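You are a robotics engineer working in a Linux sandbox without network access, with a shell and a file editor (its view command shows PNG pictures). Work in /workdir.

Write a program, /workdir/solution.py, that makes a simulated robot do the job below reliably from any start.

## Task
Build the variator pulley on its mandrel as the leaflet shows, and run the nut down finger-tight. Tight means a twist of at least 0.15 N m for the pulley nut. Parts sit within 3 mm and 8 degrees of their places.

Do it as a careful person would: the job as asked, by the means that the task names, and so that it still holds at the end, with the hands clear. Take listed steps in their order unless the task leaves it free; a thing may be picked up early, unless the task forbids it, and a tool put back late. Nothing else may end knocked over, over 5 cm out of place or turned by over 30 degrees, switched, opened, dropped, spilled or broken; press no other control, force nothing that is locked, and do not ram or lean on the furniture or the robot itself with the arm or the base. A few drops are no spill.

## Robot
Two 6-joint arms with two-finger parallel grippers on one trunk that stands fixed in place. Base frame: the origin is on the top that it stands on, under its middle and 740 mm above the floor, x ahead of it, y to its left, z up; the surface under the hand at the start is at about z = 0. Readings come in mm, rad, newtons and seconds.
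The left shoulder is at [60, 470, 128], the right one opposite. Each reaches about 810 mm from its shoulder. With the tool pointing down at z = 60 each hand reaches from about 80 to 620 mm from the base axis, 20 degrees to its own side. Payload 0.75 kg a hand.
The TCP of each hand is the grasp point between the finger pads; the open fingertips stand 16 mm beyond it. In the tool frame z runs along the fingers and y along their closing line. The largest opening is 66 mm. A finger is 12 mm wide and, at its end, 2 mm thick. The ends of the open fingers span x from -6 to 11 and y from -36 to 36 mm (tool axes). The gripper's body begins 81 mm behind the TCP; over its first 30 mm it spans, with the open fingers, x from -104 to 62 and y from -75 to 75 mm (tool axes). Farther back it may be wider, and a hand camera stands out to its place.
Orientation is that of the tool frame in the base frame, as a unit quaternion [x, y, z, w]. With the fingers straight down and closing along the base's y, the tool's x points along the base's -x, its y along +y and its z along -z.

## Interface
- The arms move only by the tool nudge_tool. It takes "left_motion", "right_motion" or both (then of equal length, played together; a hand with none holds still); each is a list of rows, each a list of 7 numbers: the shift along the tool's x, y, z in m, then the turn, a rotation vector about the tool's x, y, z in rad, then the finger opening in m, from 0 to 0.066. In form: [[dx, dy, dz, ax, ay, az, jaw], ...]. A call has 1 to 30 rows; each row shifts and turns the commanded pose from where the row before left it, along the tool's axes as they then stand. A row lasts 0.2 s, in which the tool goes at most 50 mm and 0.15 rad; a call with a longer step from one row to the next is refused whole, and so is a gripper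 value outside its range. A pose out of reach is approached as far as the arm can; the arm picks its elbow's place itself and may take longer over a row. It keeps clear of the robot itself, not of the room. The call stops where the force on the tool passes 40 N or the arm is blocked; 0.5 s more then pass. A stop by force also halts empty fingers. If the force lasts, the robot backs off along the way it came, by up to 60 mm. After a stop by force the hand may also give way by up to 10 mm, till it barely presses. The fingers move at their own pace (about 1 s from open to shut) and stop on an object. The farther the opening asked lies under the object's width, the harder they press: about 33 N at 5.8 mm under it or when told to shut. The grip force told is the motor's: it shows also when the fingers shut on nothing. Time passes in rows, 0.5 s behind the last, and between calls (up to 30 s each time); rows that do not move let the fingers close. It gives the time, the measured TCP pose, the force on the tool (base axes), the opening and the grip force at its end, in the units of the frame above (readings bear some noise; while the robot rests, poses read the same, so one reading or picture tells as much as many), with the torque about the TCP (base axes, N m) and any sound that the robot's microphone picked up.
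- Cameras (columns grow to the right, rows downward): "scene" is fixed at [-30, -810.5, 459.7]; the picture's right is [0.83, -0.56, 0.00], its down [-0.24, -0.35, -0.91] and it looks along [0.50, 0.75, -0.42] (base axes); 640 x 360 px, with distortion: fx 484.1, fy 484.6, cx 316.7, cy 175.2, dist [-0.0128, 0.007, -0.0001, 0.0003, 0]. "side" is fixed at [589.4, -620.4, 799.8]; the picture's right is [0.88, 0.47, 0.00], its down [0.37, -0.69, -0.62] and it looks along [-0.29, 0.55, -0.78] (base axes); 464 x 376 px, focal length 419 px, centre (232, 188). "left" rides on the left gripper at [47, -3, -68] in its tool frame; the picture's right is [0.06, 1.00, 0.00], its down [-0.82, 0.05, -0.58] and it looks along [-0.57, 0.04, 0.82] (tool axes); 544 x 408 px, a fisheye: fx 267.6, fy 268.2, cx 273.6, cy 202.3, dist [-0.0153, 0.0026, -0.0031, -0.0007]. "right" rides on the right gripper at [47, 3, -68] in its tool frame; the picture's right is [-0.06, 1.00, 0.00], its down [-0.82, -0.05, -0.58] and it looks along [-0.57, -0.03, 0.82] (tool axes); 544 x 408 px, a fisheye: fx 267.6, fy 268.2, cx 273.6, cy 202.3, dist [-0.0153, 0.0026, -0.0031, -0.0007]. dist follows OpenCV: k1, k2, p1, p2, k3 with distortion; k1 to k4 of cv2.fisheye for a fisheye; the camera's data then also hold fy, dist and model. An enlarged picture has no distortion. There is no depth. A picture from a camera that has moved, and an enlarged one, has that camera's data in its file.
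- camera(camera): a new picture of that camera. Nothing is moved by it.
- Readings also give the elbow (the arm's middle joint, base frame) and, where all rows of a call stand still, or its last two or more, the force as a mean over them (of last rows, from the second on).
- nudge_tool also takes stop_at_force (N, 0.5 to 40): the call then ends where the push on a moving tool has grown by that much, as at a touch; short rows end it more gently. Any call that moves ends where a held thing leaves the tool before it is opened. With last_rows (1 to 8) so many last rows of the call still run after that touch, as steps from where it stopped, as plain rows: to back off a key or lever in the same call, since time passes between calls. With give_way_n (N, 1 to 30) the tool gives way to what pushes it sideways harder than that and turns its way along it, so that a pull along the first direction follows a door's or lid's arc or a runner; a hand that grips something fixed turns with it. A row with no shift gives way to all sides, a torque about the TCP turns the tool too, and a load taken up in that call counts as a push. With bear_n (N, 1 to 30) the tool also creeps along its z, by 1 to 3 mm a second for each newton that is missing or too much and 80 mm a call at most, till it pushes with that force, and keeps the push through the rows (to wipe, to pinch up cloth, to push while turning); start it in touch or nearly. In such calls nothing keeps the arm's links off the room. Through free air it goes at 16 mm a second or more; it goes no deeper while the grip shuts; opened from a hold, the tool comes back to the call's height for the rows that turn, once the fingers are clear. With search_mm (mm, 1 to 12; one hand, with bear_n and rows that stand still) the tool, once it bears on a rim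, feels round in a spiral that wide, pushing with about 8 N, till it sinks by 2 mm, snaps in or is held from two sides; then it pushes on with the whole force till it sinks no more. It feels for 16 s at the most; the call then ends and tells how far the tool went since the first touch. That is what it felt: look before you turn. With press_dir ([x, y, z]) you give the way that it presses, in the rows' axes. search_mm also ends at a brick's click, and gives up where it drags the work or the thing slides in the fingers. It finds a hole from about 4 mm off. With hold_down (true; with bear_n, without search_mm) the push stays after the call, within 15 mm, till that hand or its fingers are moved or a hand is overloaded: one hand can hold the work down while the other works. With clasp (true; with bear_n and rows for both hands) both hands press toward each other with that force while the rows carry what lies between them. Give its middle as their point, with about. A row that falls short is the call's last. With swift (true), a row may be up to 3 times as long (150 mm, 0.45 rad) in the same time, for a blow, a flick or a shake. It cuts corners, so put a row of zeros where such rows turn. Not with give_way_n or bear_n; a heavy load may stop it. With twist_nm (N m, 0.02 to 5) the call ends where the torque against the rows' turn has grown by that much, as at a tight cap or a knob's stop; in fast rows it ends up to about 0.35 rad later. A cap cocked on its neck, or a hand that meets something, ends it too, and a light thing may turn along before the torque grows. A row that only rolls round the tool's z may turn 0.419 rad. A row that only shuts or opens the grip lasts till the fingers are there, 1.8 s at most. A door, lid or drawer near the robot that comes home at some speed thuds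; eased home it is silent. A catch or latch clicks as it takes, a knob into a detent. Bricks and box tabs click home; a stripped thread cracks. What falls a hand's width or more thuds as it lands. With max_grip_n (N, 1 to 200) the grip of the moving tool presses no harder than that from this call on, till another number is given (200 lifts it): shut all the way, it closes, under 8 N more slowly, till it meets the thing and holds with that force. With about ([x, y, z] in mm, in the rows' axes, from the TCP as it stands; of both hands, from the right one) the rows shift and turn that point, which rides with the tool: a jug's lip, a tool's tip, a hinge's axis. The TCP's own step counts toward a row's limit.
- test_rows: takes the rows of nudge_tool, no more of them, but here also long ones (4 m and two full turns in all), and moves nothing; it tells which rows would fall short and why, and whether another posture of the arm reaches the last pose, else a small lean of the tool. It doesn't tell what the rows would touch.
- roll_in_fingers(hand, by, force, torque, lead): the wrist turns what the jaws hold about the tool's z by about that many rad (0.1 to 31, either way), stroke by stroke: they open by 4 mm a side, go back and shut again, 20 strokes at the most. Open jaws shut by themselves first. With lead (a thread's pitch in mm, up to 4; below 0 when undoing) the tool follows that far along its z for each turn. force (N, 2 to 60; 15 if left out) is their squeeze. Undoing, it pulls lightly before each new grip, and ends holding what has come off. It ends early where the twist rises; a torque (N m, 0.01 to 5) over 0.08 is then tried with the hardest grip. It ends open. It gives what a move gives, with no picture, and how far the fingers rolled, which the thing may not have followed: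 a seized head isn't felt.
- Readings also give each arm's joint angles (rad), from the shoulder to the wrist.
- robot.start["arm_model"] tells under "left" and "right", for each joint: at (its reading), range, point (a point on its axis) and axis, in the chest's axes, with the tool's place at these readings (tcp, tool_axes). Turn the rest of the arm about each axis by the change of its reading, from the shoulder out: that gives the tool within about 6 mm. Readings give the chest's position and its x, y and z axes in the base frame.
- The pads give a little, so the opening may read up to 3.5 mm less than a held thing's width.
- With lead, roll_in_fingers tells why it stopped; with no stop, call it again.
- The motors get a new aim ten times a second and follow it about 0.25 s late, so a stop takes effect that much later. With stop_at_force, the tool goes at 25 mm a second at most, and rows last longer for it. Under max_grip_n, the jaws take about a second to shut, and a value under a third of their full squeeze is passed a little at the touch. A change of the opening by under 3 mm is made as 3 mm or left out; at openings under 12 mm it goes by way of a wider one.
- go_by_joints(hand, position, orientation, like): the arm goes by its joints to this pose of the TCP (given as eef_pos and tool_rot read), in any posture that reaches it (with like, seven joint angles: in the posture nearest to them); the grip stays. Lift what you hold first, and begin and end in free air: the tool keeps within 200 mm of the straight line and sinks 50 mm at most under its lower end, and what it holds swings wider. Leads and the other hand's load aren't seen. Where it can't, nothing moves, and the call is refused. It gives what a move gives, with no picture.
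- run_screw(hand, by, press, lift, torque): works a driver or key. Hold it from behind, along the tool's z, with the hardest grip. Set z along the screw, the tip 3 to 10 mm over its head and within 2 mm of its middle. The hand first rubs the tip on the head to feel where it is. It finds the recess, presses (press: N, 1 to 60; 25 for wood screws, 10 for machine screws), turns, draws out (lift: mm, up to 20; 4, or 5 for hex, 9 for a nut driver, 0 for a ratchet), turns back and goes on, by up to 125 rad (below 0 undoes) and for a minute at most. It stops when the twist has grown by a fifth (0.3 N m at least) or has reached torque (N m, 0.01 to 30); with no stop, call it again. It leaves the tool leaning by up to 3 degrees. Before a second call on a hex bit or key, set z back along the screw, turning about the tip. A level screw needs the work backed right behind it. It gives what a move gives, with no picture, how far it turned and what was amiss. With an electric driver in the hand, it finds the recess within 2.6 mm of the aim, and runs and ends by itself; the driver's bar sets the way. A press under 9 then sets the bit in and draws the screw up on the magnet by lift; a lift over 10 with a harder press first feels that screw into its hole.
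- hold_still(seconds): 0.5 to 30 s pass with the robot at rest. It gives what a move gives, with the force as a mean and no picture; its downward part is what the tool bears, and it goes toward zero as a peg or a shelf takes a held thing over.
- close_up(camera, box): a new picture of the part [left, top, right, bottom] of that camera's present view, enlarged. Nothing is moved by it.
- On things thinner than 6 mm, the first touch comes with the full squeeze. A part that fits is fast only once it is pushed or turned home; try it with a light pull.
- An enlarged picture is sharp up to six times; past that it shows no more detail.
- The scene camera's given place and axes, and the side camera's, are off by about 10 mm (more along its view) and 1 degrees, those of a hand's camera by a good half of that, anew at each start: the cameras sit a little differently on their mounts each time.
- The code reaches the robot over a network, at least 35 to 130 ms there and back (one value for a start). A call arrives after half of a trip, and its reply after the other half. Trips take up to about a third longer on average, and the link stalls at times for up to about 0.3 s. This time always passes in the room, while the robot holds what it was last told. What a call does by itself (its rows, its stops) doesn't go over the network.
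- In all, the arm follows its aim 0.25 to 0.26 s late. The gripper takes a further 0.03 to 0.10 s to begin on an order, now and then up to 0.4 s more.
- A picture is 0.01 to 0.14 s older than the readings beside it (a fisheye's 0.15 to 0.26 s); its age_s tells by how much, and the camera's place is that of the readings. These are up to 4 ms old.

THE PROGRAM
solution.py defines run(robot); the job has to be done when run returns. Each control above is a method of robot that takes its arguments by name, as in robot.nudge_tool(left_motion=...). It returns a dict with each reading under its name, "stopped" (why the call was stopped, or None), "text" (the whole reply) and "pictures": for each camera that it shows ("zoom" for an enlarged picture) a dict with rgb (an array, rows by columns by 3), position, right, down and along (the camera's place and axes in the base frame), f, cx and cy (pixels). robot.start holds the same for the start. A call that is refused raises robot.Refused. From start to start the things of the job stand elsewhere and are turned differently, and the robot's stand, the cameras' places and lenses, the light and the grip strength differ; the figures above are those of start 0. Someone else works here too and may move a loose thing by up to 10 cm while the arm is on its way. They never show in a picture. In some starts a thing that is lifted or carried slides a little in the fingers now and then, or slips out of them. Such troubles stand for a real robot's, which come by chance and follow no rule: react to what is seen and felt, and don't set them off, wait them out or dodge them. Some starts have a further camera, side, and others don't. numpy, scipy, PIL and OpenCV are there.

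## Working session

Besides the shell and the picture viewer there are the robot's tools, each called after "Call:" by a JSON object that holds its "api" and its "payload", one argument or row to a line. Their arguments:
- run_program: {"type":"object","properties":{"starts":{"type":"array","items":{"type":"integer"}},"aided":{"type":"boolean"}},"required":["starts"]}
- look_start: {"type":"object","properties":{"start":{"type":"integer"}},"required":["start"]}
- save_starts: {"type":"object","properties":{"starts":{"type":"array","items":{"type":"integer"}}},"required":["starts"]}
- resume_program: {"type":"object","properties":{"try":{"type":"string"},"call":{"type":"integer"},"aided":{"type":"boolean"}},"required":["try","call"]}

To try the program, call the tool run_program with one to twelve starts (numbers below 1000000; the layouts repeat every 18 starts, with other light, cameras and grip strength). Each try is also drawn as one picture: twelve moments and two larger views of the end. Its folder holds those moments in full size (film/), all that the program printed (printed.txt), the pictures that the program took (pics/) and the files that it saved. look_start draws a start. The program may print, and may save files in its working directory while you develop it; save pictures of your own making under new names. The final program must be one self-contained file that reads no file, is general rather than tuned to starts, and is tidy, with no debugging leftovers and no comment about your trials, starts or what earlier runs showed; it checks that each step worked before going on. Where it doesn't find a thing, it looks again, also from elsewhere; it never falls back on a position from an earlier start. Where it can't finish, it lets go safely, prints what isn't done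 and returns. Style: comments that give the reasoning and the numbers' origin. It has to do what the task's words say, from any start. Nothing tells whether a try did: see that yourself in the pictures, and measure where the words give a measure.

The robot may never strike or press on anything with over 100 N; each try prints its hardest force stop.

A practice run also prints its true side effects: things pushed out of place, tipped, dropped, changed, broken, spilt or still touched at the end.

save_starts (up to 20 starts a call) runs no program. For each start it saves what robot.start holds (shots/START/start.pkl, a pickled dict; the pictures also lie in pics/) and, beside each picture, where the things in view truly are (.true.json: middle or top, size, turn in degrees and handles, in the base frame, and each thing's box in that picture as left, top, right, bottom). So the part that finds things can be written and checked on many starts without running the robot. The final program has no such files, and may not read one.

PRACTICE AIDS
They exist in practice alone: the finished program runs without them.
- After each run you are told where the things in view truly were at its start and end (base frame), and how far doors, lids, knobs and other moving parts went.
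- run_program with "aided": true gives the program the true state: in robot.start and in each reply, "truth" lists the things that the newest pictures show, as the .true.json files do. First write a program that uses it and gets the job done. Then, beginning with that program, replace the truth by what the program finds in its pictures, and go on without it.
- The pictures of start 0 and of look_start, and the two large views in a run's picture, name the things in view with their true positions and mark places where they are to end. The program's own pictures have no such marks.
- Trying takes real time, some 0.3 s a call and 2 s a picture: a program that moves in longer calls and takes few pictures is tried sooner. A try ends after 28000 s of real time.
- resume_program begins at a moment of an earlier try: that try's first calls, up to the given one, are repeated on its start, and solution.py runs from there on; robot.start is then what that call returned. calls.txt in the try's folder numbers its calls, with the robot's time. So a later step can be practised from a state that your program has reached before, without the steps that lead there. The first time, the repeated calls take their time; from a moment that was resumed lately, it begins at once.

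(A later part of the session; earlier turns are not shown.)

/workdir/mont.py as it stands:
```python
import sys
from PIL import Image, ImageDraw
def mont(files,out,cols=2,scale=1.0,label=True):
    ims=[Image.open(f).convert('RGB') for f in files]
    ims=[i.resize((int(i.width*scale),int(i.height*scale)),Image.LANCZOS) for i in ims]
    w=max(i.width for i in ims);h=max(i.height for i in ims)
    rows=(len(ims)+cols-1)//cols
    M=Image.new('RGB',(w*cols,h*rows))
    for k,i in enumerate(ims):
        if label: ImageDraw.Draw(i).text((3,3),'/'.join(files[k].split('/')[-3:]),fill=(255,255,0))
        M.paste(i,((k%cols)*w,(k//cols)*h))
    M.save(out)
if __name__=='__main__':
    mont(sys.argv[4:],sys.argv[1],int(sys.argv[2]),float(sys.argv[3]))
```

Call:
{"api": "run_program", "payload": {
  "starts": [128,134,138,139,140,141,142,143,146,152]
}}

```text
start 128: the program ran to its end; ended at 1103 s after 625 calls; force stops 0; side effects: none; picture: runs/052_start128/film.png
truly, at the start (base frame, mm): steel bush middle [361.0, 169.0, 17.0], turned 111.0 degrees; sliding pulley face middle [195.0, 172.0, 19.0], turned -125.0 degrees; ramp plate middle [367.0, 467.0, 5.0], turned -171.0 degrees; roller weight middle [291.0, -120.0, 17.0], turned -90.0 degrees; roller weight middle [291.0, -165.0, 17.0], turned -90.0 degrees; roller weight middle [291.0, -210.0, 17.0], turned -90.0 degrees; roller weight middle [329.0, -120.0, 17.0], turned -90.0 degrees; roller weight middle [329.0, -165.0, 17.0], turned -90.0 degrees; roller weight middle [329.0, -210.0, 17.0], turned -96.0 degrees; slide guide middle [473.0, -39.0, 10.0], turned 177.0 degrees; slide guide middle [209.0, -155.0, 10.0], turned -106.0 degrees; slide guide middle [282.0, 52.0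, 10.0], turned -154.0 degrees; thick washer middle [417.0, -244.0, 18.0], turned -90.0 degrees; pulley nut middle [243.0, 360.0, 7.0], turned -114.0 degrees; leaflet middle [608.0, 72.0, 133.0], turned -89.0 degrees
truly, at the end (base frame, mm): steel bush middle [390.0, 40.0, 61.0], turned 75.0 degrees; sliding pulley face middle [390.0, 40.0, 63.0], turned -121.0 degrees; ramp plate middle [390.0, 40.0, 82.0], turned 118.0 degrees; roller weight middle [402.0, 17.0, 67.0], turned -61.0 degrees; roller weight middle [403.0, 62.0, 67.0], turned -121.0 degrees; roller weight middle [364.0, 40.0, 67.0], turned -1.0 degrees; roller weight middle [416.0, 39.0, 67.0], turned -1.0 degrees; roller weight middle [377.0, 62.0, 67.0], turned -61.0 degrees; roller weight middle [377.0, 17.0, 67.0], turned -121.0 degrees; slide guide middle [358.0, 59.0, 80.0], turned 149.0 degrees; slide guide middle [389.0, 3.0, 80.0], turned -91.0 degrees; slide guide middle [423.0, 58.0, 80.0], turned 29.0 degrees; thick washer middle [390.0, 40.0, 89.0], turned -49.0 degrees; pulley nut middle [390.0, 40.0, 97.0], turned -109.0 degrees
The pulley is built, and the nut is down and tight with about 0.28 N m.

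start 134: the program ran to its end; ended at 1232 s after 720 calls; force stops 0; side effects: none; picture: runs/052_start134/film.png
truly, at the start (base frame, mm): steel bush middle [179.0, 185.0, 17.0], turned 17.0 degrees; sliding pulley face middle [231.0, 80.0, 19.0], turned 115.0 degrees; ramp plate middle [386.0, 239.0, 5.0], turned -132.0 degrees; roller weight middle [191.0, -270.0, 17.0], turned -90.0 degrees; roller weight middle [191.0, -315.0, 17.0], turned -90.0 degrees; roller weight middle [191.0, -360.0, 17.0], turned -90.0 degrees; roller weight middle [229.0, -270.0, 17.0], turned -90.0 degrees; roller weight middle [229.0, -315.0, 17.0], turned -90.0 degrees; roller weight middle [229.0, -360.0, 17.0], turned -90.0 degrees; slide guide middle [356.0, 63.0, 10.0], turned 114.0 degrees; slide guide middle [206.0, -35.0, 10.0], turned -58.0 degrees; slide guide middle [296.0, -199.0, 10.0], turned -26.0 degrees; thick washer middle [317.0, -394.0, 18.0], turned -90.0 degrees; pulley nut middle [174.0, -99.0, 7.0], turned -86.0 degrees; leaflet middle [493.0, -75.0, 133.0], turned -89.0 degrees
truly, at the end (base frame, mm): steel bush middle [290.0, -110.0, 61.0], turned 67.0 degrees; sliding pulley face middle [290.0, -110.0, 63.0], turned -1.0 degrees; ramp plate middle [290.0, -110.0, 82.0], turned 118.0 degrees; roller weight middle [302.0, -133.0, 67.0], turned 119.0 degrees; roller weight middle [316.0, -110.0, 67.0], turned -1.0 degrees; roller weight middle [264.0, -109.0, 67.0], turned 179.0 degrees; roller weight middle [303.0, -87.0, 67.0], turned -121.0 degrees; roller weight middle [277.0, -87.0, 67.0], turned -61.0 degrees; roller weight middle [276.0, -132.0, 67.0], turned -121.0 degrees; slide guide middle [258.0, -90.0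, 80.0], turned 149.0 degrees; slide guide middle [288.0, -147.0, 80.0], turned -92.0 degrees; slide guide middle [322.0, -92.0, 80.0], turned 29.0 degrees; thick washer middle [289.0, -110.0, 89.0], turned -65.0 degrees; pulley nut middle [290.0, -110.0, 97.0], turned -171.0 degrees
sliding face: it is not as it was
The pulley is built, and the nut is down and tight with about 0.35 N m.

start 138: the program ran to its end; ended at 1252 s after 748 calls; force stops 0; side effects: none; picture: runs/052_start138/film.png
truly, at the start (base frame, mm): steel bush middle [45.0, 324.0, 17.0], turned 5.0 degrees; sliding pulley face middle [169.0, 254.0, 19.0], turned 74.0 degrees; ramp plate middle [344.0, 382.0, 5.0], turned 153.0 degrees; roller weight middle [191.0, -120.0, 17.0], turned -90.0 degrees; roller weight middle [192.0, -165.0, 17.0], turned -87.0 degrees; roller weight middle [199.0, -210.0, 17.0], turned -94.0 degrees; roller weight middle [223.0, -120.0, 17.0], turned -88.0 degrees; roller weight middle [229.0, -165.0, 17.0], turned -90.0 degrees; roller weight middle [229.0, -210.0, 17.0], turned -90.0 degrees; slide guide middle [130.0, 70.0, 10.0], turned 46.0 degrees; slide guide middle [367.0, 57.0, 6.0], turned 118.0 degrees; slide guide middle [378.0, -58.0, 10.0], turned -128.0 degrees; thick washer middle [316.0, -244.0, 18.0], turned -89.0 degrees; pulley nut middle [310.0, 228.0, 7.0], turned 124.0 degrees; leaflet middle [504.0, -53.0, 133.0], turned -90.0 degrees
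truly, at the end (base frame, mm): sliding pulley face middle [290.0, 40.0, 63.0], turned 119.0 degrees; ramp plate middle [290.0, 40.0, 82.0], turned 118.0 degrees; roller weight middle [277.0, 17.0, 67.0], turned -121.0 degrees; roller weight middle [264.0, 40.0, 67.0], turned 179.0 degrees; roller weight middle [303.0, 62.0, 67.0], turned -121.0 degrees; roller weight middle [302.0, 17.0, 67.0], turned -61.0 degrees; roller weight middle [316.0, 39.0, 67.0], turned -1.0 degrees; roller weight middle [277.0, 62.0, 67.0], turned -61.0 degrees; slide guide middle [323.0, 58.0, 80.0], turned 28.0 degrees; slide guide middle [258.0, 59.0, 80.0], turned 149.0 degrees; slide guide middle [289.0, 3.0, 80.0], turned -91.0 degrees; thick washer middle [290.0, 41.0, 89.0], turned -67.0 degrees; pulley nut middle [290.0, 40.0, 97.0], turned 73.0 degrees
slide guide: it stuck 11 mm above its seat
The pulley is built, and the nut is down and tight with about 0.29 N m.

start 139: the program ran to its end; ended at 1181 s after 679 calls; force stops 0; side effects: none; picture: runs/052_start139/film.png
truly, at the start (base frame, mm): steel bush middle [223.0, 274.0, 17.0], turned 21.0 degrees; sliding pulley face middle [124.0, 134.0, 19.0], turned 93.0 degrees; ramp plate middle [322.0, 274.0, 5.0], turned -42.0 degrees; roller weight middle [191.0, -220.0, 17.0], turned -90.0 degrees; roller weight middle [191.0, -265.0, 17.0], turned -90.0 degrees; roller weight middle [191.0, -310.0, 17.0], turned -90.0 degrees; roller weight middle [229.0, -220.0, 17.0], turned -90.0 degrees; roller weight middle [229.0, -265.0, 17.0], turned -90.0 degrees; roller weight middle [229.0, -310.0, 17.0], turned -90.0 degrees; slide guide middle [383.0, -166.0, 10.0], turned -148.0 degrees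; slide guide middle [372.0, -239.0, 10.0], turned 110.0 degrees; slide guide middle [492.0, -277.0, 10.0], turned 58.0 degrees; thick washer middle [311.0, -277.0, 12.0], turned -101.0 degrees; pulley nut middle [80.0, -41.0, 7.0], turned 164.0 degrees; leaflet middle [527.0, -19.0, 133.0], turned -86.0 degrees
truly, at the end (base frame, mm): steel bush middle [290.0, -60.0, 61.0], turned 14.0 degrees; sliding pulley face middle [290.0, -60.0, 63.0], turned 121.0 degrees; ramp plate middle [290.0, -60.0, 82.0], turned -120.0 degrees; roller weight middle [303.0, -82.0, 67.0], turned -59.0 degrees; roller weight middle [316.0, -59.0, 67.0], turned -179.0 degrees; roller weight middle [303.0, -38.0, 67.0], turned -119.0 degrees; roller weight middle [277.0, -38.0, 67.0], turned -59.0 degrees; roller weight middle [264.0, -60.0, 67.0], turned 1.0 degrees; roller weight middle [277.0, -82.0, 67.0], turned -119.0 degrees; slide guide middle [322.0, -41.0, 80.0], turned 31.0 degrees; slide guide middle [290.0, -97.0, 80.0], turned -89.0 degrees; slide guide middle [257.0, -41.0, 80.0], turned 150.0 degrees; thick washer middle [291.0, -60.0, 89.0], turned -136.0 degrees; pulley nut middle [290.0, -60.0, 97.0], turned 71.0 degrees
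The pulley is built, and the nut is down and tight with about 0.32 N m.

start 140: the program ran to its end; ended at 1246 s after 728 calls; force stops 0; side effects: none; picture: runs/052_start140/film.png
truly, at the start (base frame, mm): steel bush middle [294.0, 68.0, 17.0], turned -57.0 degrees; sliding pulley face middle [174.0, 168.0, 19.0], turned -14.0 degrees; ramp plate middle [350.0, 216.0, 5.0], turned -153.0 degrees; roller weight middle [291.0, -220.0, 17.0], turned -90.0 degrees; roller weight middle [291.0, -265.0, 17.0], turned -90.0 degrees; roller weight middle [286.0, -310.0, 17.0], turned -90.0 degrees; roller weight middle [321.0, -220.0, 17.0], turned -90.0 degrees; roller weight middle [329.0, -265.0, 17.0], turned -90.0 degrees; roller weight middle [320.0, -310.0, 17.0], turned -90.0 degrees; slide guide middle [313.0, -139.0, 6.0], turned -11.0 degrees; slide guide middle [311.0, -398.0, 10.0], turned 39.0 degrees; slide guide middle [348.0, 40.0, 10.0], turned -169.0 degrees; thick washer middle [411.0, -324.0, 10.0], turned -95.0 degrees; pulley nut middle [275.0, -143.0, 7.0], turned 155.0 degrees; leaflet middle [578.0, -73.0, 133.0], turned -89.0 degrees
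truly, at the end (base frame, mm): steel bush middle [390.0, -60.0, 61.0], turned -73.0 degrees; sliding pulley face middle [390.0, -60.0, 63.0], turned -118.0 degrees; ramp plate middle [390.0, -60.0, 82.0], turned 121.0 degrees; roller weight middle [405.0, -81.0, 67.0], turned -58.0 degrees; roller weight middle [403.0, -37.0, 67.0], turned -118.0 degrees; roller weight middle [364.0, -60.0, 67.0], turned -178.0 degrees; roller weight middle [416.0, -58.0, 67.0], turned -178.0 degrees; roller weight middle [377.0, -37.0, 67.0], turned 122.0 degrees; roller weight middle [378.0, -83.0, 67.0], turned -118.0 degrees; slide guide middle [358.0, -42.0, 80.0], turned 152.0 degrees; slide guide middle [391.0, -97.0, 80.0], turned -88.0 degrees; slide guide middle [422.0, -40.0, 80.0], turned 32.0 degrees; thick washer middle [390.0, -59.0, 89.0], turned -136.0 degrees; pulley nut middle [390.0, -60.0, 97.0], turned 135.0 degrees
slide guide: the fingers met something
The pulley is built, and the nut is down and tight with about 0.30 N m.

start 141: the program ran to its end; ended at 1180 s after 721 calls; force stops 0; side effects: none; picture: runs/052_start141/film.png
truly, at the start (base frame, mm): steel bush middle [126.0, 262.0, 17.0], turned 112.0 degrees; sliding pulley face middle [325.0, 406.0, 19.0], turned 169.0 degrees; ramp plate middle [474.0, 370.0, 5.0], turned 91.0 degrees; roller weight middle [241.0, -70.0, 17.0], turned -90.0 degrees; roller weight middle [241.0, -115.0, 17.0], turned -90.0 degrees; roller weight middle [241.0, -160.0, 17.0], turned -90.0 degrees; roller weight middle [271.0, -70.0, 17.0], turned -90.0 degrees; roller weight middle [279.0, -115.0, 17.0], turned -90.0 degrees; roller weight middle [279.0, -160.0, 17.0], turned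 -90.0 degrees; slide guide middle [180.0, 151.0, 10.0], turned 161.0 degrees; slide guide middle [476.0, -158.0, 10.0], turned -14.0 degrees; slide guide middle [396.0, -288.0, 10.0], turned -9.0 degrees; thick washer middle [364.0, -143.0, 14.0], turned -95.0 degrees; pulley nut middle [194.0, 59.0, 7.0], turned -111.0 degrees; leaflet middle [567.0, 92.0, 133.0], turned -90.0 degrees
truly, at the end (base frame, mm): steel bush middle [340.0, 90.0, 61.0], turned 10.0 degrees; sliding pulley face middle [340.0, 90.0, 63.0], turned 122.0 degrees; ramp plate middle [340.0, 90.0, 82.0], turned 120.0 degrees; roller weight middle [366.0, 91.0, 67.0], turned -178.0 degrees; roller weight middle [352.0, 113.0, 67.0], turned -118.0 degrees; roller weight middle [314.0, 89.0, 67.0], turned 2.0 degrees; roller weight middle [354.0, 68.0, 67.0], turned -58.0 degrees; roller weight middle [327.0, 112.0, 67.0], turned -58.0 degrees; roller weight middle [328.0, 67.0, 67.0], turned -118.0 degrees; slide guide middle [341.0, 53.0, 80.0], turned -89.0 degrees; slide guide middle [308.0, 108.0, 80.0], turned 151.0 degrees; slide guide middle [372.0, 109.0, 80.0], turned 31.0 degrees; thick washer middle [341.0, 90.0, 89.0], turned -98.0 degrees; pulley nut middle [340.0, 90.0, 97.0], turned -107.0 degrees
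steel bush: the fingers missed it
steel bush: it is not as it was
The pulley is built, and the nut is down and tight with about 0.30 N m.

start 142: the program ran to its end; ended at 1146 s after 692 calls; force stops 0; side effects: none; picture: runs/052_start142/film.png
truly, at the start (base frame, mm): steel bush middle [402.0, 442.0, 17.0], turned 90.0 degrees; sliding pulley face middle [187.0, 54.0, 19.0], turned 175.0 degrees; ramp plate middle [262.0, 322.0, 5.0], turned -168.0 degrees; roller weight middle [246.0, -120.0, 17.0], turned -89.0 degrees; roller weight middle [241.0, -165.0, 17.0], turned -90.0 degrees; roller weight middle [241.0, -210.0, 17.0], turned -90.0 degrees; roller weight middle [279.0, -120.0, 17.0], turned -90.0 degrees; roller weight middle [275.0, -165.0, 17.0], turned -90.0 degrees; roller weight middle [281.0, -210.0, 17.0], turned -90.0 degrees; slide guide middle [482.0, -145.0, 10.0], turned 16.0 degrees; slide guide middle [446.0, -258.0, 10.0], turned 6.0 degrees; slide guide middle [78.0, -144.0, 10.0], turned -76.0 degrees; thick washer middle [367.0, -244.0, 18.0], turned -90.0 degrees; pulley nut middle [398.0, 208.0, 7.0], turned 101.0 degrees; leaflet middle [564.0, 115.0, 133.0], turned -94.0 degrees
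truly, at the end (base frame, mm): steel bush middle [340.0, 40.0, 61.0], turned 15.0 degrees; sliding pulley face middle [340.0, 40.0, 63.0], turned -121.0 degrees; ramp plate middle [340.0, 40.0, 82.0], turned 118.0 degrees; roller weight middle [353.0, 18.0, 67.0], turned -61.0 degrees; roller weight middle [353.0, 62.0, 67.0], turned -121.0 degrees; roller weight middle [314.0, 41.0, 67.0], turned 179.0 degrees; roller weight middle [366.0, 40.0, 67.0], turned -1.0 degrees; roller weight middle [327.0, 62.0, 67.0], turned -61.0 degrees; roller weight middle [326.0, 18.0, 67.0], turned -121.0 degrees; slide guide middle [372.0, 58.0, 80.0], turned 29.0 degrees; slide guide middle [339.0, 3.0, 80.0], turned -91.0 degrees; slide guide middle [308.0, 59.0, 80.0], turned 149.0 degrees; thick washer middle [340.0, 40.0, 89.0], turned -63.0 degrees; pulley nut middle [340.0, 40.0, 97.0], turned 129.0 degrees
ramp plate: the fingers missed it
ramp plate: it is not as it was
The pulley is built, and the nut is down and tight with about 0.35 N m.

start 143: the program ran to its end; ended at 1194 s after 716 calls; force stops 0; side effects: none; picture: runs/052_start143/film.png
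truly, at the start (base frame, mm): steel bush middle [186.0, -75.0, 17.0], turned 88.0 degrees; sliding pulley face middle [341.0, 120.0, 19.0], turned -106.0 degrees; ramp plate middle [141.0, 213.0, 5.0], turned -66.0 degrees; roller weight middle [191.0, -220.0, 17.0], turned -90.0 degrees; roller weight middle [191.0, -265.0, 17.0], turned -90.0 degrees; roller weight middle [191.0, -310.0, 17.0], turned -90.0 degrees; roller weight middle [229.0, -220.0, 17.0], turned -90.0 degrees; roller weight middle [229.0, -265.0, 17.0], turned -90.0 degrees; roller weight middle [229.0, -310.0, 17.0], turned -90.0 degrees; slide guide middle [137.0, -65.0, 10.0], turned -20.0 degrees; slide guide middle [39.0, -115.0, 10.0], turned -6.0 degrees; slide guide middle [373.0, -357.0, 10.0], turned 138.0 degrees; thick washer middle [321.0, -296.0, 14.0], turned -107.0 degrees; pulley nut middle [303.0, 240.0, 7.0], turned 33.0 degrees; leaflet middle [532.0, -84.0, 133.0], turned -90.0 degrees
truly, at the end (base frame, mm): steel bush middle [290.0, -60.0, 61.0], turned 69.0 degrees; sliding pulley face middle [290.0, -60.0, 63.0], turned -120.0 degrees; ramp plate middle [290.0, -60.0, 82.0], turned -1.0 degrees; roller weight middle [303.0, -83.0, 67.0], turned -60.0 degrees; roller weight middle [316.0, -61.0, 67.0], turned 180.0 degrees; roller weight middle [277.0, -38.0, 67.0], turned -60.0 degrees; roller weight middle [304.0, -38.0, 67.0], turned -120.0 degrees; roller weight middle [264.0, -60.0, 67.0], turned 180.0 degrees; roller weight middle [277.0, -83.0, 67.0], turned -120.0 degrees; slide guide middle [322.0, -42.0, 80.0], turned 30.0 degrees; slide guide middle [258.0, -41.0, 80.0], turned 149.0 degrees; slide guide middle [290.0, -97.0, 80.0], turned -91.0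 degrees; thick washer middle [291.0, -60.0, 89.0], turned -48.0 degrees; pulley nut middle [290.0, -60.0, 97.0], turned -49.0 degrees
The pulley is built, and the nut is down and tight with about 0.28 N m.

start 146: the program ran to its end; ended at 1144 s after 656 calls; force stops 0; side effects: none; picture: runs/052_start146/film.png
truly, at the start (base frame, mm): steel bush middle [361.0, 169.0, 17.0], turned 111.0 degrees; sliding pulley face middle [195.0, 172.0, 19.0], turned -125.0 degrees; ramp plate middle [367.0, 467.0, 5.0], turned -171.0 degrees; roller weight middle [291.0, -120.0, 17.0], turned -90.0 degrees; roller weight middle [291.0, -165.0, 17.0], turned -90.0 degrees; roller weight middle [291.0, -210.0, 17.0], turned -90.0 degrees; roller weight middle [329.0, -120.0, 17.0], turned -90.0 degrees; roller weight middle [329.0, -165.0, 17.0], turned -90.0 degrees; roller weight middle [329.0, -210.0, 17.0], turned -96.0 degrees; slide guide middle [473.0, -39.0, 10.0], turned 177.0 degrees; slide guide middle [209.0, -155.0, 10.0], turned -106.0 degrees; slide guide middle [282.0, 52.0, 10.0], turned -154.0 degrees; thick washer middle [417.0, -244.0, 18.0], turned -90.0 degrees; pulley nut middle [243.0, 360.0, 7.0], turned -114.0 degrees; leaflet middle [608.0, 72.0, 133.0], turned -89.0 degrees
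truly, at the end (base frame, mm): steel bush middle [390.0, 40.0, 61.0], turned 76.0 degrees; sliding pulley face middle [390.0, 40.0, 63.0], turned -120.0 degrees; ramp plate middle [390.0, 40.0, 82.0], turned 118.0 degrees; roller weight middle [403.0, 17.0, 67.0], turned -60.0 degrees; roller weight middle [404.0, 62.0, 67.0], turned -120.0 degrees; roller weight middle [364.0, 40.0, 67.0], turned 180.0 degrees; roller weight middle [416.0, 39.0, 67.0], turned 180.0 degrees; roller weight middle [377.0, 62.0, 67.0], turned -60.0 degrees; roller weight middle [377.0, 17.0, 67.0], turned -120.0 degrees; slide guide middle [359.0, 59.0, 80.0], turned 150.0 degrees; slide guide middle [390.0, 3.0, 80.0], turned -91.0 degrees; slide guide middle [422.0, 58.0, 80.0], turned 29.0 degrees; thick washer middle [390.0, 40.0, 89.0], turned -51.0 degrees; pulley nut middle [390.0, 40.0, 97.0], turned -107.0 degrees
The pulley is built, and the nut is down and tight with about 0.29 N m.

start 152: the program ran to its end; ended at 1210 s after 718 calls; force stops 0; side effects: none; picture: runs/052_start152/film.png
truly, at the start (base frame, mm): steel bush middle [179.0, 185.0, 17.0], turned 17.0 degrees; sliding pulley face middle [231.0, 80.0, 19.0], turned 115.0 degrees; ramp plate middle [386.0, 239.0, 5.0], turned -132.0 degrees; roller weight middle [191.0, -270.0, 17.0], turned -90.0 degrees; roller weight middle [191.0, -315.0, 17.0], turned -90.0 degrees; roller weight middle [191.0, -360.0, 17.0], turned -90.0 degrees; roller weight middle [229.0, -270.0, 17.0], turned -90.0 degrees; roller weight middle [229.0, -315.0, 17.0], turned -90.0 degrees; roller weight middle [229.0, -360.0, 17.0], turned -90.0 degrees; slide guide middle [356.0, 63.0, 10.0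], turned 114.0 degrees; slide guide middle [206.0, -35.0, 10.0], turned -58.0 degrees; slide guide middle [296.0, -199.0, 10.0], turned -26.0 degrees; thick washer middle [317.0, -394.0, 18.0], turned -90.0 degrees; pulley nut middle [174.0, -99.0, 7.0], turned -86.0 degrees; leaflet middle [493.0, -75.0, 133.0], turned -89.0 degrees
truly, at the end (base frame, mm): steel bush middle [290.0, -110.0, 61.0], turned 17.0 degrees; sliding pulley face middle [289.0, -110.0, 63.0], turned 122.0 degrees; ramp plate middle [290.0, -110.0, 82.0], turned -119.0 degrees; roller weight middle [303.0, -132.0, 67.0], turned 122.0 degrees; roller weight middle [301.0, -87.0, 67.0], turned -118.0 degrees; roller weight middle [263.0, -110.0, 67.0], turned -178.0 degrees; roller weight middle [315.0, -109.0, 67.0], turned 2.0 degrees; roller weight middle [275.0, -88.0, 67.0], turned -58.0 degrees; roller weight middle [276.0, -133.0, 67.0], turned -118.0 degrees; slide guide middle [257.0, -92.0, 80.0], turned 151.0 degrees; slide guide middle [290.0, -147.0, 80.0], turned -89.0 degrees; slide guide middle [321.0, -91.0, 80.0], turned 31.0 degrees; thick washer middle [290.0, -109.0, 89.0], turned -61.0 degrees; pulley nut middle [290.0, -110.0, 97.0], turned -166.0 degrees
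The pulley is built, and the nut is down and tight with about 0.29 N m.
```

```bash
cd /workdir && for s in 141 142 140; do echo "== $s"; grep -B13 -A12 "SETBACK" runs/052_start$s/out.txt | cut -c1-150 | head -42; done; echo == 138; grep -B34 -A3 "SETBACK" runs/052_start138/out.txt | cut -c1-150;  grep "SEATED steel" runs/052_start138/out.txt
```

```text
== 141
examine [ 476. -160.    0.] 22 [('slide guide', 0.8, 132), ('slide guide', 0.8, 132), ('slide guide', 0.59, 73)]
survey 185.1 [('sliding face', array([327.488, 403.841,  20.557])), ('ramp plate', array([477.349, 367.652,   5.515])), ('roller', array([ 279.239, -1
choose steel bush 0.3 left 8 skew [0. 0. 0.] [127.68  259.66   17.539] 209.4
  hover 0.82 185 [-4.421 -5.908  0.743 -0.264  0.245 -0.001]
    [k002]
  colour 0.99
   creep 41.0 8.55
   creep 20.7 0.32
   creep 9.8 0.55
   creep 3.0 0.43
   sink 2.0 [-0.343 -0.198  1.869] [0.7, -0.9, 4.3]
   sink 0.0 [-0.395  0.035 -0.354] [0.5, -0.7, 5.1]
  grip 0.0 24.3 [-0.323  0.145 -1.35 ]
SETBACK the fingers missed it
choose steel bush 0.0 left 8 skew [0. 0. 0.] [123.329 253.828  18.282] 230.0
  hover 0.26 -63 [-15.002   2.165   3.825   0.364  -0.373   0.001]
    [k003]
  colour 1.0
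SETBACK it is not as it was
search steel bush [123.329 253.828  18.282]
examine [218. -50.   0.] 14 []
examine [348. -36.   8.] 14 [('steel bush', 0.33, -28)]
examine [ 86. 196.   0.] 22 [('steel bush', 0.79, 166), ('steel bush', 0.45, 23), ('steel bush', 0.42, 7)]
choose steel bush 0.9 left 10 skew [0. 0. 0.] [ 86.115 197.033  17.577] 254.1
  hover 0.84 185 [ 0.065 -0.774  0.547 -0.243 -0.167  0.   ]
    [k004]
  colour 1.0
   creep 38.4 1.46
   creep 19.6 0.70
   creep 8.8 0.26
   creep 2.6 0.34
== 142
  SEATED roller 0.81 104 1.0 0.4 [-0.887 -0.505  0.053 -0.352  0.203  0.118]
choose ramp plate 0.4 left 60 skew [0. 0. 0.] [265.44  322.165   5.072] 514.0
  hover 0.8 283 [-0.036 -0.129 -0.261 -0.083  0.074  0.009]
    [k050]
  colour 1.0
   creep 64.5 2.05
   creep 32.9 0.48
   creep 15.7 0.29
   creep 7.8 1.19
   creep 2.3 1.02
   creep -0.1 1.14
   sink 0.0 [ 0.305 -0.713  0.692] [0.7, -0.4, 3.5]
  grip 0.0 25.5 [-0.254 -0.397 -0.27 ]
SETBACK the fingers missed it
choose ramp plate 0.1 left 38 skew [0. 0. 0.] [265.411 322.043   4.811] 535.5
  hover 0.09 -222 [ 1.249 -9.685  1.949 -1.561 -0.79   7.051]
    [k051]
  colour 1.0
SETBACK it is not as it was
search ramp plate [265.411 322.043   4.811]
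examine [174. 336.   0.] 86 [('ramp plate', 0.82, 318), ('ramp plate', 0.82, 318)]
choose ramp plate 0.1 left 60 skew [0. 0. 0.] [169.904 336.452   5.316] 548.0
  hover 0.79 280 [ 1.018  0.015  0.086 -0.319 -0.328  0.045]
    [k052]
  colour 1.0
   creep 64.6 1.65
   creep 32.0 0.32
   creep 15.3 1.48
   creep 6.7 1.19
   creep 1.9 0.61
   sink 0.9 [-0.547  0.157  1.259] [0.8, 0.4, 4.2]
== 140
    [k075]
   colour 0.93
  SEATED slide guide 0.77 107 2.1 1.9 [ 0.319  0.492  2.023  1.419  1.236 -1.641]
choose slide guide 14.2 right 28 skew [0. 0. 0.] [ 317.334 -141.476    7.147] 705.6
  hover 0.78 117 [ 1.539 -0.177 -0.85  -0.254  0.621 -0.082]
    [k076]
  colour 1.0
   creep 36.1 2.93
   creep 17.5 1.77
   creep 8.0 0.46
   creep 2.6 0.50
   sink 1.6 [-0.11   0.328  3.543] [1.1, 2.3, 11.8]
   sink 0.0 [-0.162  0.547  3.44 ] [0.0, 0.8, 13.2]
SETBACK the fingers met something
choose slide guide 16.1 right 42 skew [0. 0. 0.] [ 318.87  -141.666    6.199] 725.2
  hover 0.82 142 [-0.495 -0.242 -0.192  0.246  0.077  0.179]
    [k077]
  colour 1.0
   creep 34.8 0.92
   creep 17.0 0.55
   creep 7.3 0.35
   creep 2.8 0.61
   sink 1.8 [-0.123 -0.223  1.993] [0.4, 0.9, 3.6]
   sink 0.0 [-0.283 -0.247  0.047] [-0.1, 1.2, 4.5]
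  grip 15.3 32.7 [-0.249  0.109 -0.304]
   firm 0.75 106  moved 0.75 106
== 138
choose slide guide 2.9 left 20 skew [0. 0. 0.] [131.351  71.402  10.721] 640.5
  hover 0.82 101 [-0.459 -0.245  0.002  0.593  0.591 -0.416]
    [k068]
  colour 1.0
   creep 32.8 3.83
   creep 15.5 0.83
   creep 7.3 1.00
   creep 2.7 0.52
   sink 1.7 [-0.116  0.18   1.157] [-0.1, -1.6, 2.5]
   sink 0.0 [0.417 0.117 0.361] [0.7, -2.5, 4.0]
  grip 15.1 33.2 [ 0.522  0.248 -0.048]
   firm 0.79 82  moved 0.79 82
  hold 0.79 82 [-0.312 -0.069  0.545  0.825  0.13   0.466] 15.1
    [k069]
deliver left True [323.52   60.252  70.202] lean 20
  stack 0.68 102 [-0.872  0.817 -1.108] [-0.673 -0.664  0.373]
    [k070]
   firm 0.78 75  moved 0.78 75
  hold 0.78 75 [-0.077  0.099  0.29  -0.288  0.012 -0.09 ] 15.1
    [k071]
   creep 33.6 1.22
   creep 15.8 1.22
   creep 7.4 0.75
   creep 2.7 0.72
   creep -0.3 0.73
   sink 9.2 [ 0.202 -0.652 11.55 ] [4.4, -4.8, 10.4]
   wiggle [ 0.76  -0.708  3.863] [10.1, -10.3, 1.5]
   sink 7.4 [ 0.845  0.297 11.657] [-1.2, 2.6, 5.3]
   sink 2.4 [ 1.574 -0.88  10.756] [1.7, -1.4, 13.1]
   wiggle [ 0.339 -0.196  3.868] [10.2, -11.1, 3.5]
   sink 6.6 [ 1.1    0.309 11.052] [1.5, 0.6, 6.9]
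   sink 1.6 [ 1.705 -0.77  10.665] [4.3, -3.1, 14.7]
   wiggle [ 1.091 -0.21   3.475] [6.7, -6.7, 1.2]
   sink 6.1 [ 1.343 -0.477 10.872] [-0.6, 1.1, 9.1]
SETBACK it stuck 11 mm above its seat
deliver left False [230. 170.   0.] lean 20
   firm 0.80 84  moved 0.80 84
  hold 0.8 84 [ 0.053 -0.045  0.054  0.104  0.341  0.086] 15.1
  SEATED steel bush 0.68 62 0.6 2.1 [-0.063 -1.081  0.362 -2.072  0.39   0.   ]
```

```bash
cd /workdir && d=runs/052_start138; ls $d/film; python mont.py v/m.jpg 3 0.6 $d/k070* $d/k071* $d/k006* $d/k007* $d/k072* $(ls $d/k*seated* | tail -1); grep -A40 "SETBACK" $d/out.txt | grep -v "creep\|sink" | cut -c1-140
```

```text
00_0s.png
01_38s.png
02_97s.png
03_150s.png
04_224s.png
05_314s.png
06_390s.png
07_536s.png
08_741s.png
09_921s.png
10_1084s.png
11_1252s.png
SETBACK it stuck 11 mm above its seat
deliver left False [230. 170.   0.] lean 20
   firm 0.80 84  moved 0.80 84
  hold 0.8 84 [ 0.053 -0.045  0.054  0.104  0.341  0.086] 15.1
    [k072]
search slide guide [230. 170.  10.]
examine [230. 170.   0.] 18 [('slide guide', 0.8, 132), ('slide guide', 0.8, 132), ('slide guide', 0.57, 66)]
choose slide guide 0.2 left 90 skew [0. 0. 0.] [229.757 169.318   9.61 ] 709.3
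  hover 0.71 101 [-0.122 -0.201 -0.158  0.137  0.442 -0.378]
    [k073]
  colour 1.0
  grip 9.8 32.9 [-0.744  0.53  -0.487]
   firm 0.74 92  moved 0.74 92
  hold 0.74 92 [ 0.692  0.001 -0.906  0.132  2.251  0.173] 9.8
    [k074]
deliver left True [322.527  61.275  69.094] lean 2
  stack 0.7 116 [-0.128 -0.114  0.192] [ 0.002  0.622 -5.545]
    [k075]
   firm 0.74 73  moved 0.77 80
  hold 0.74 73 [ 0.414 -0.007  1.487 -0.293  0.669 -0.027] 9.8
    [k076]
```

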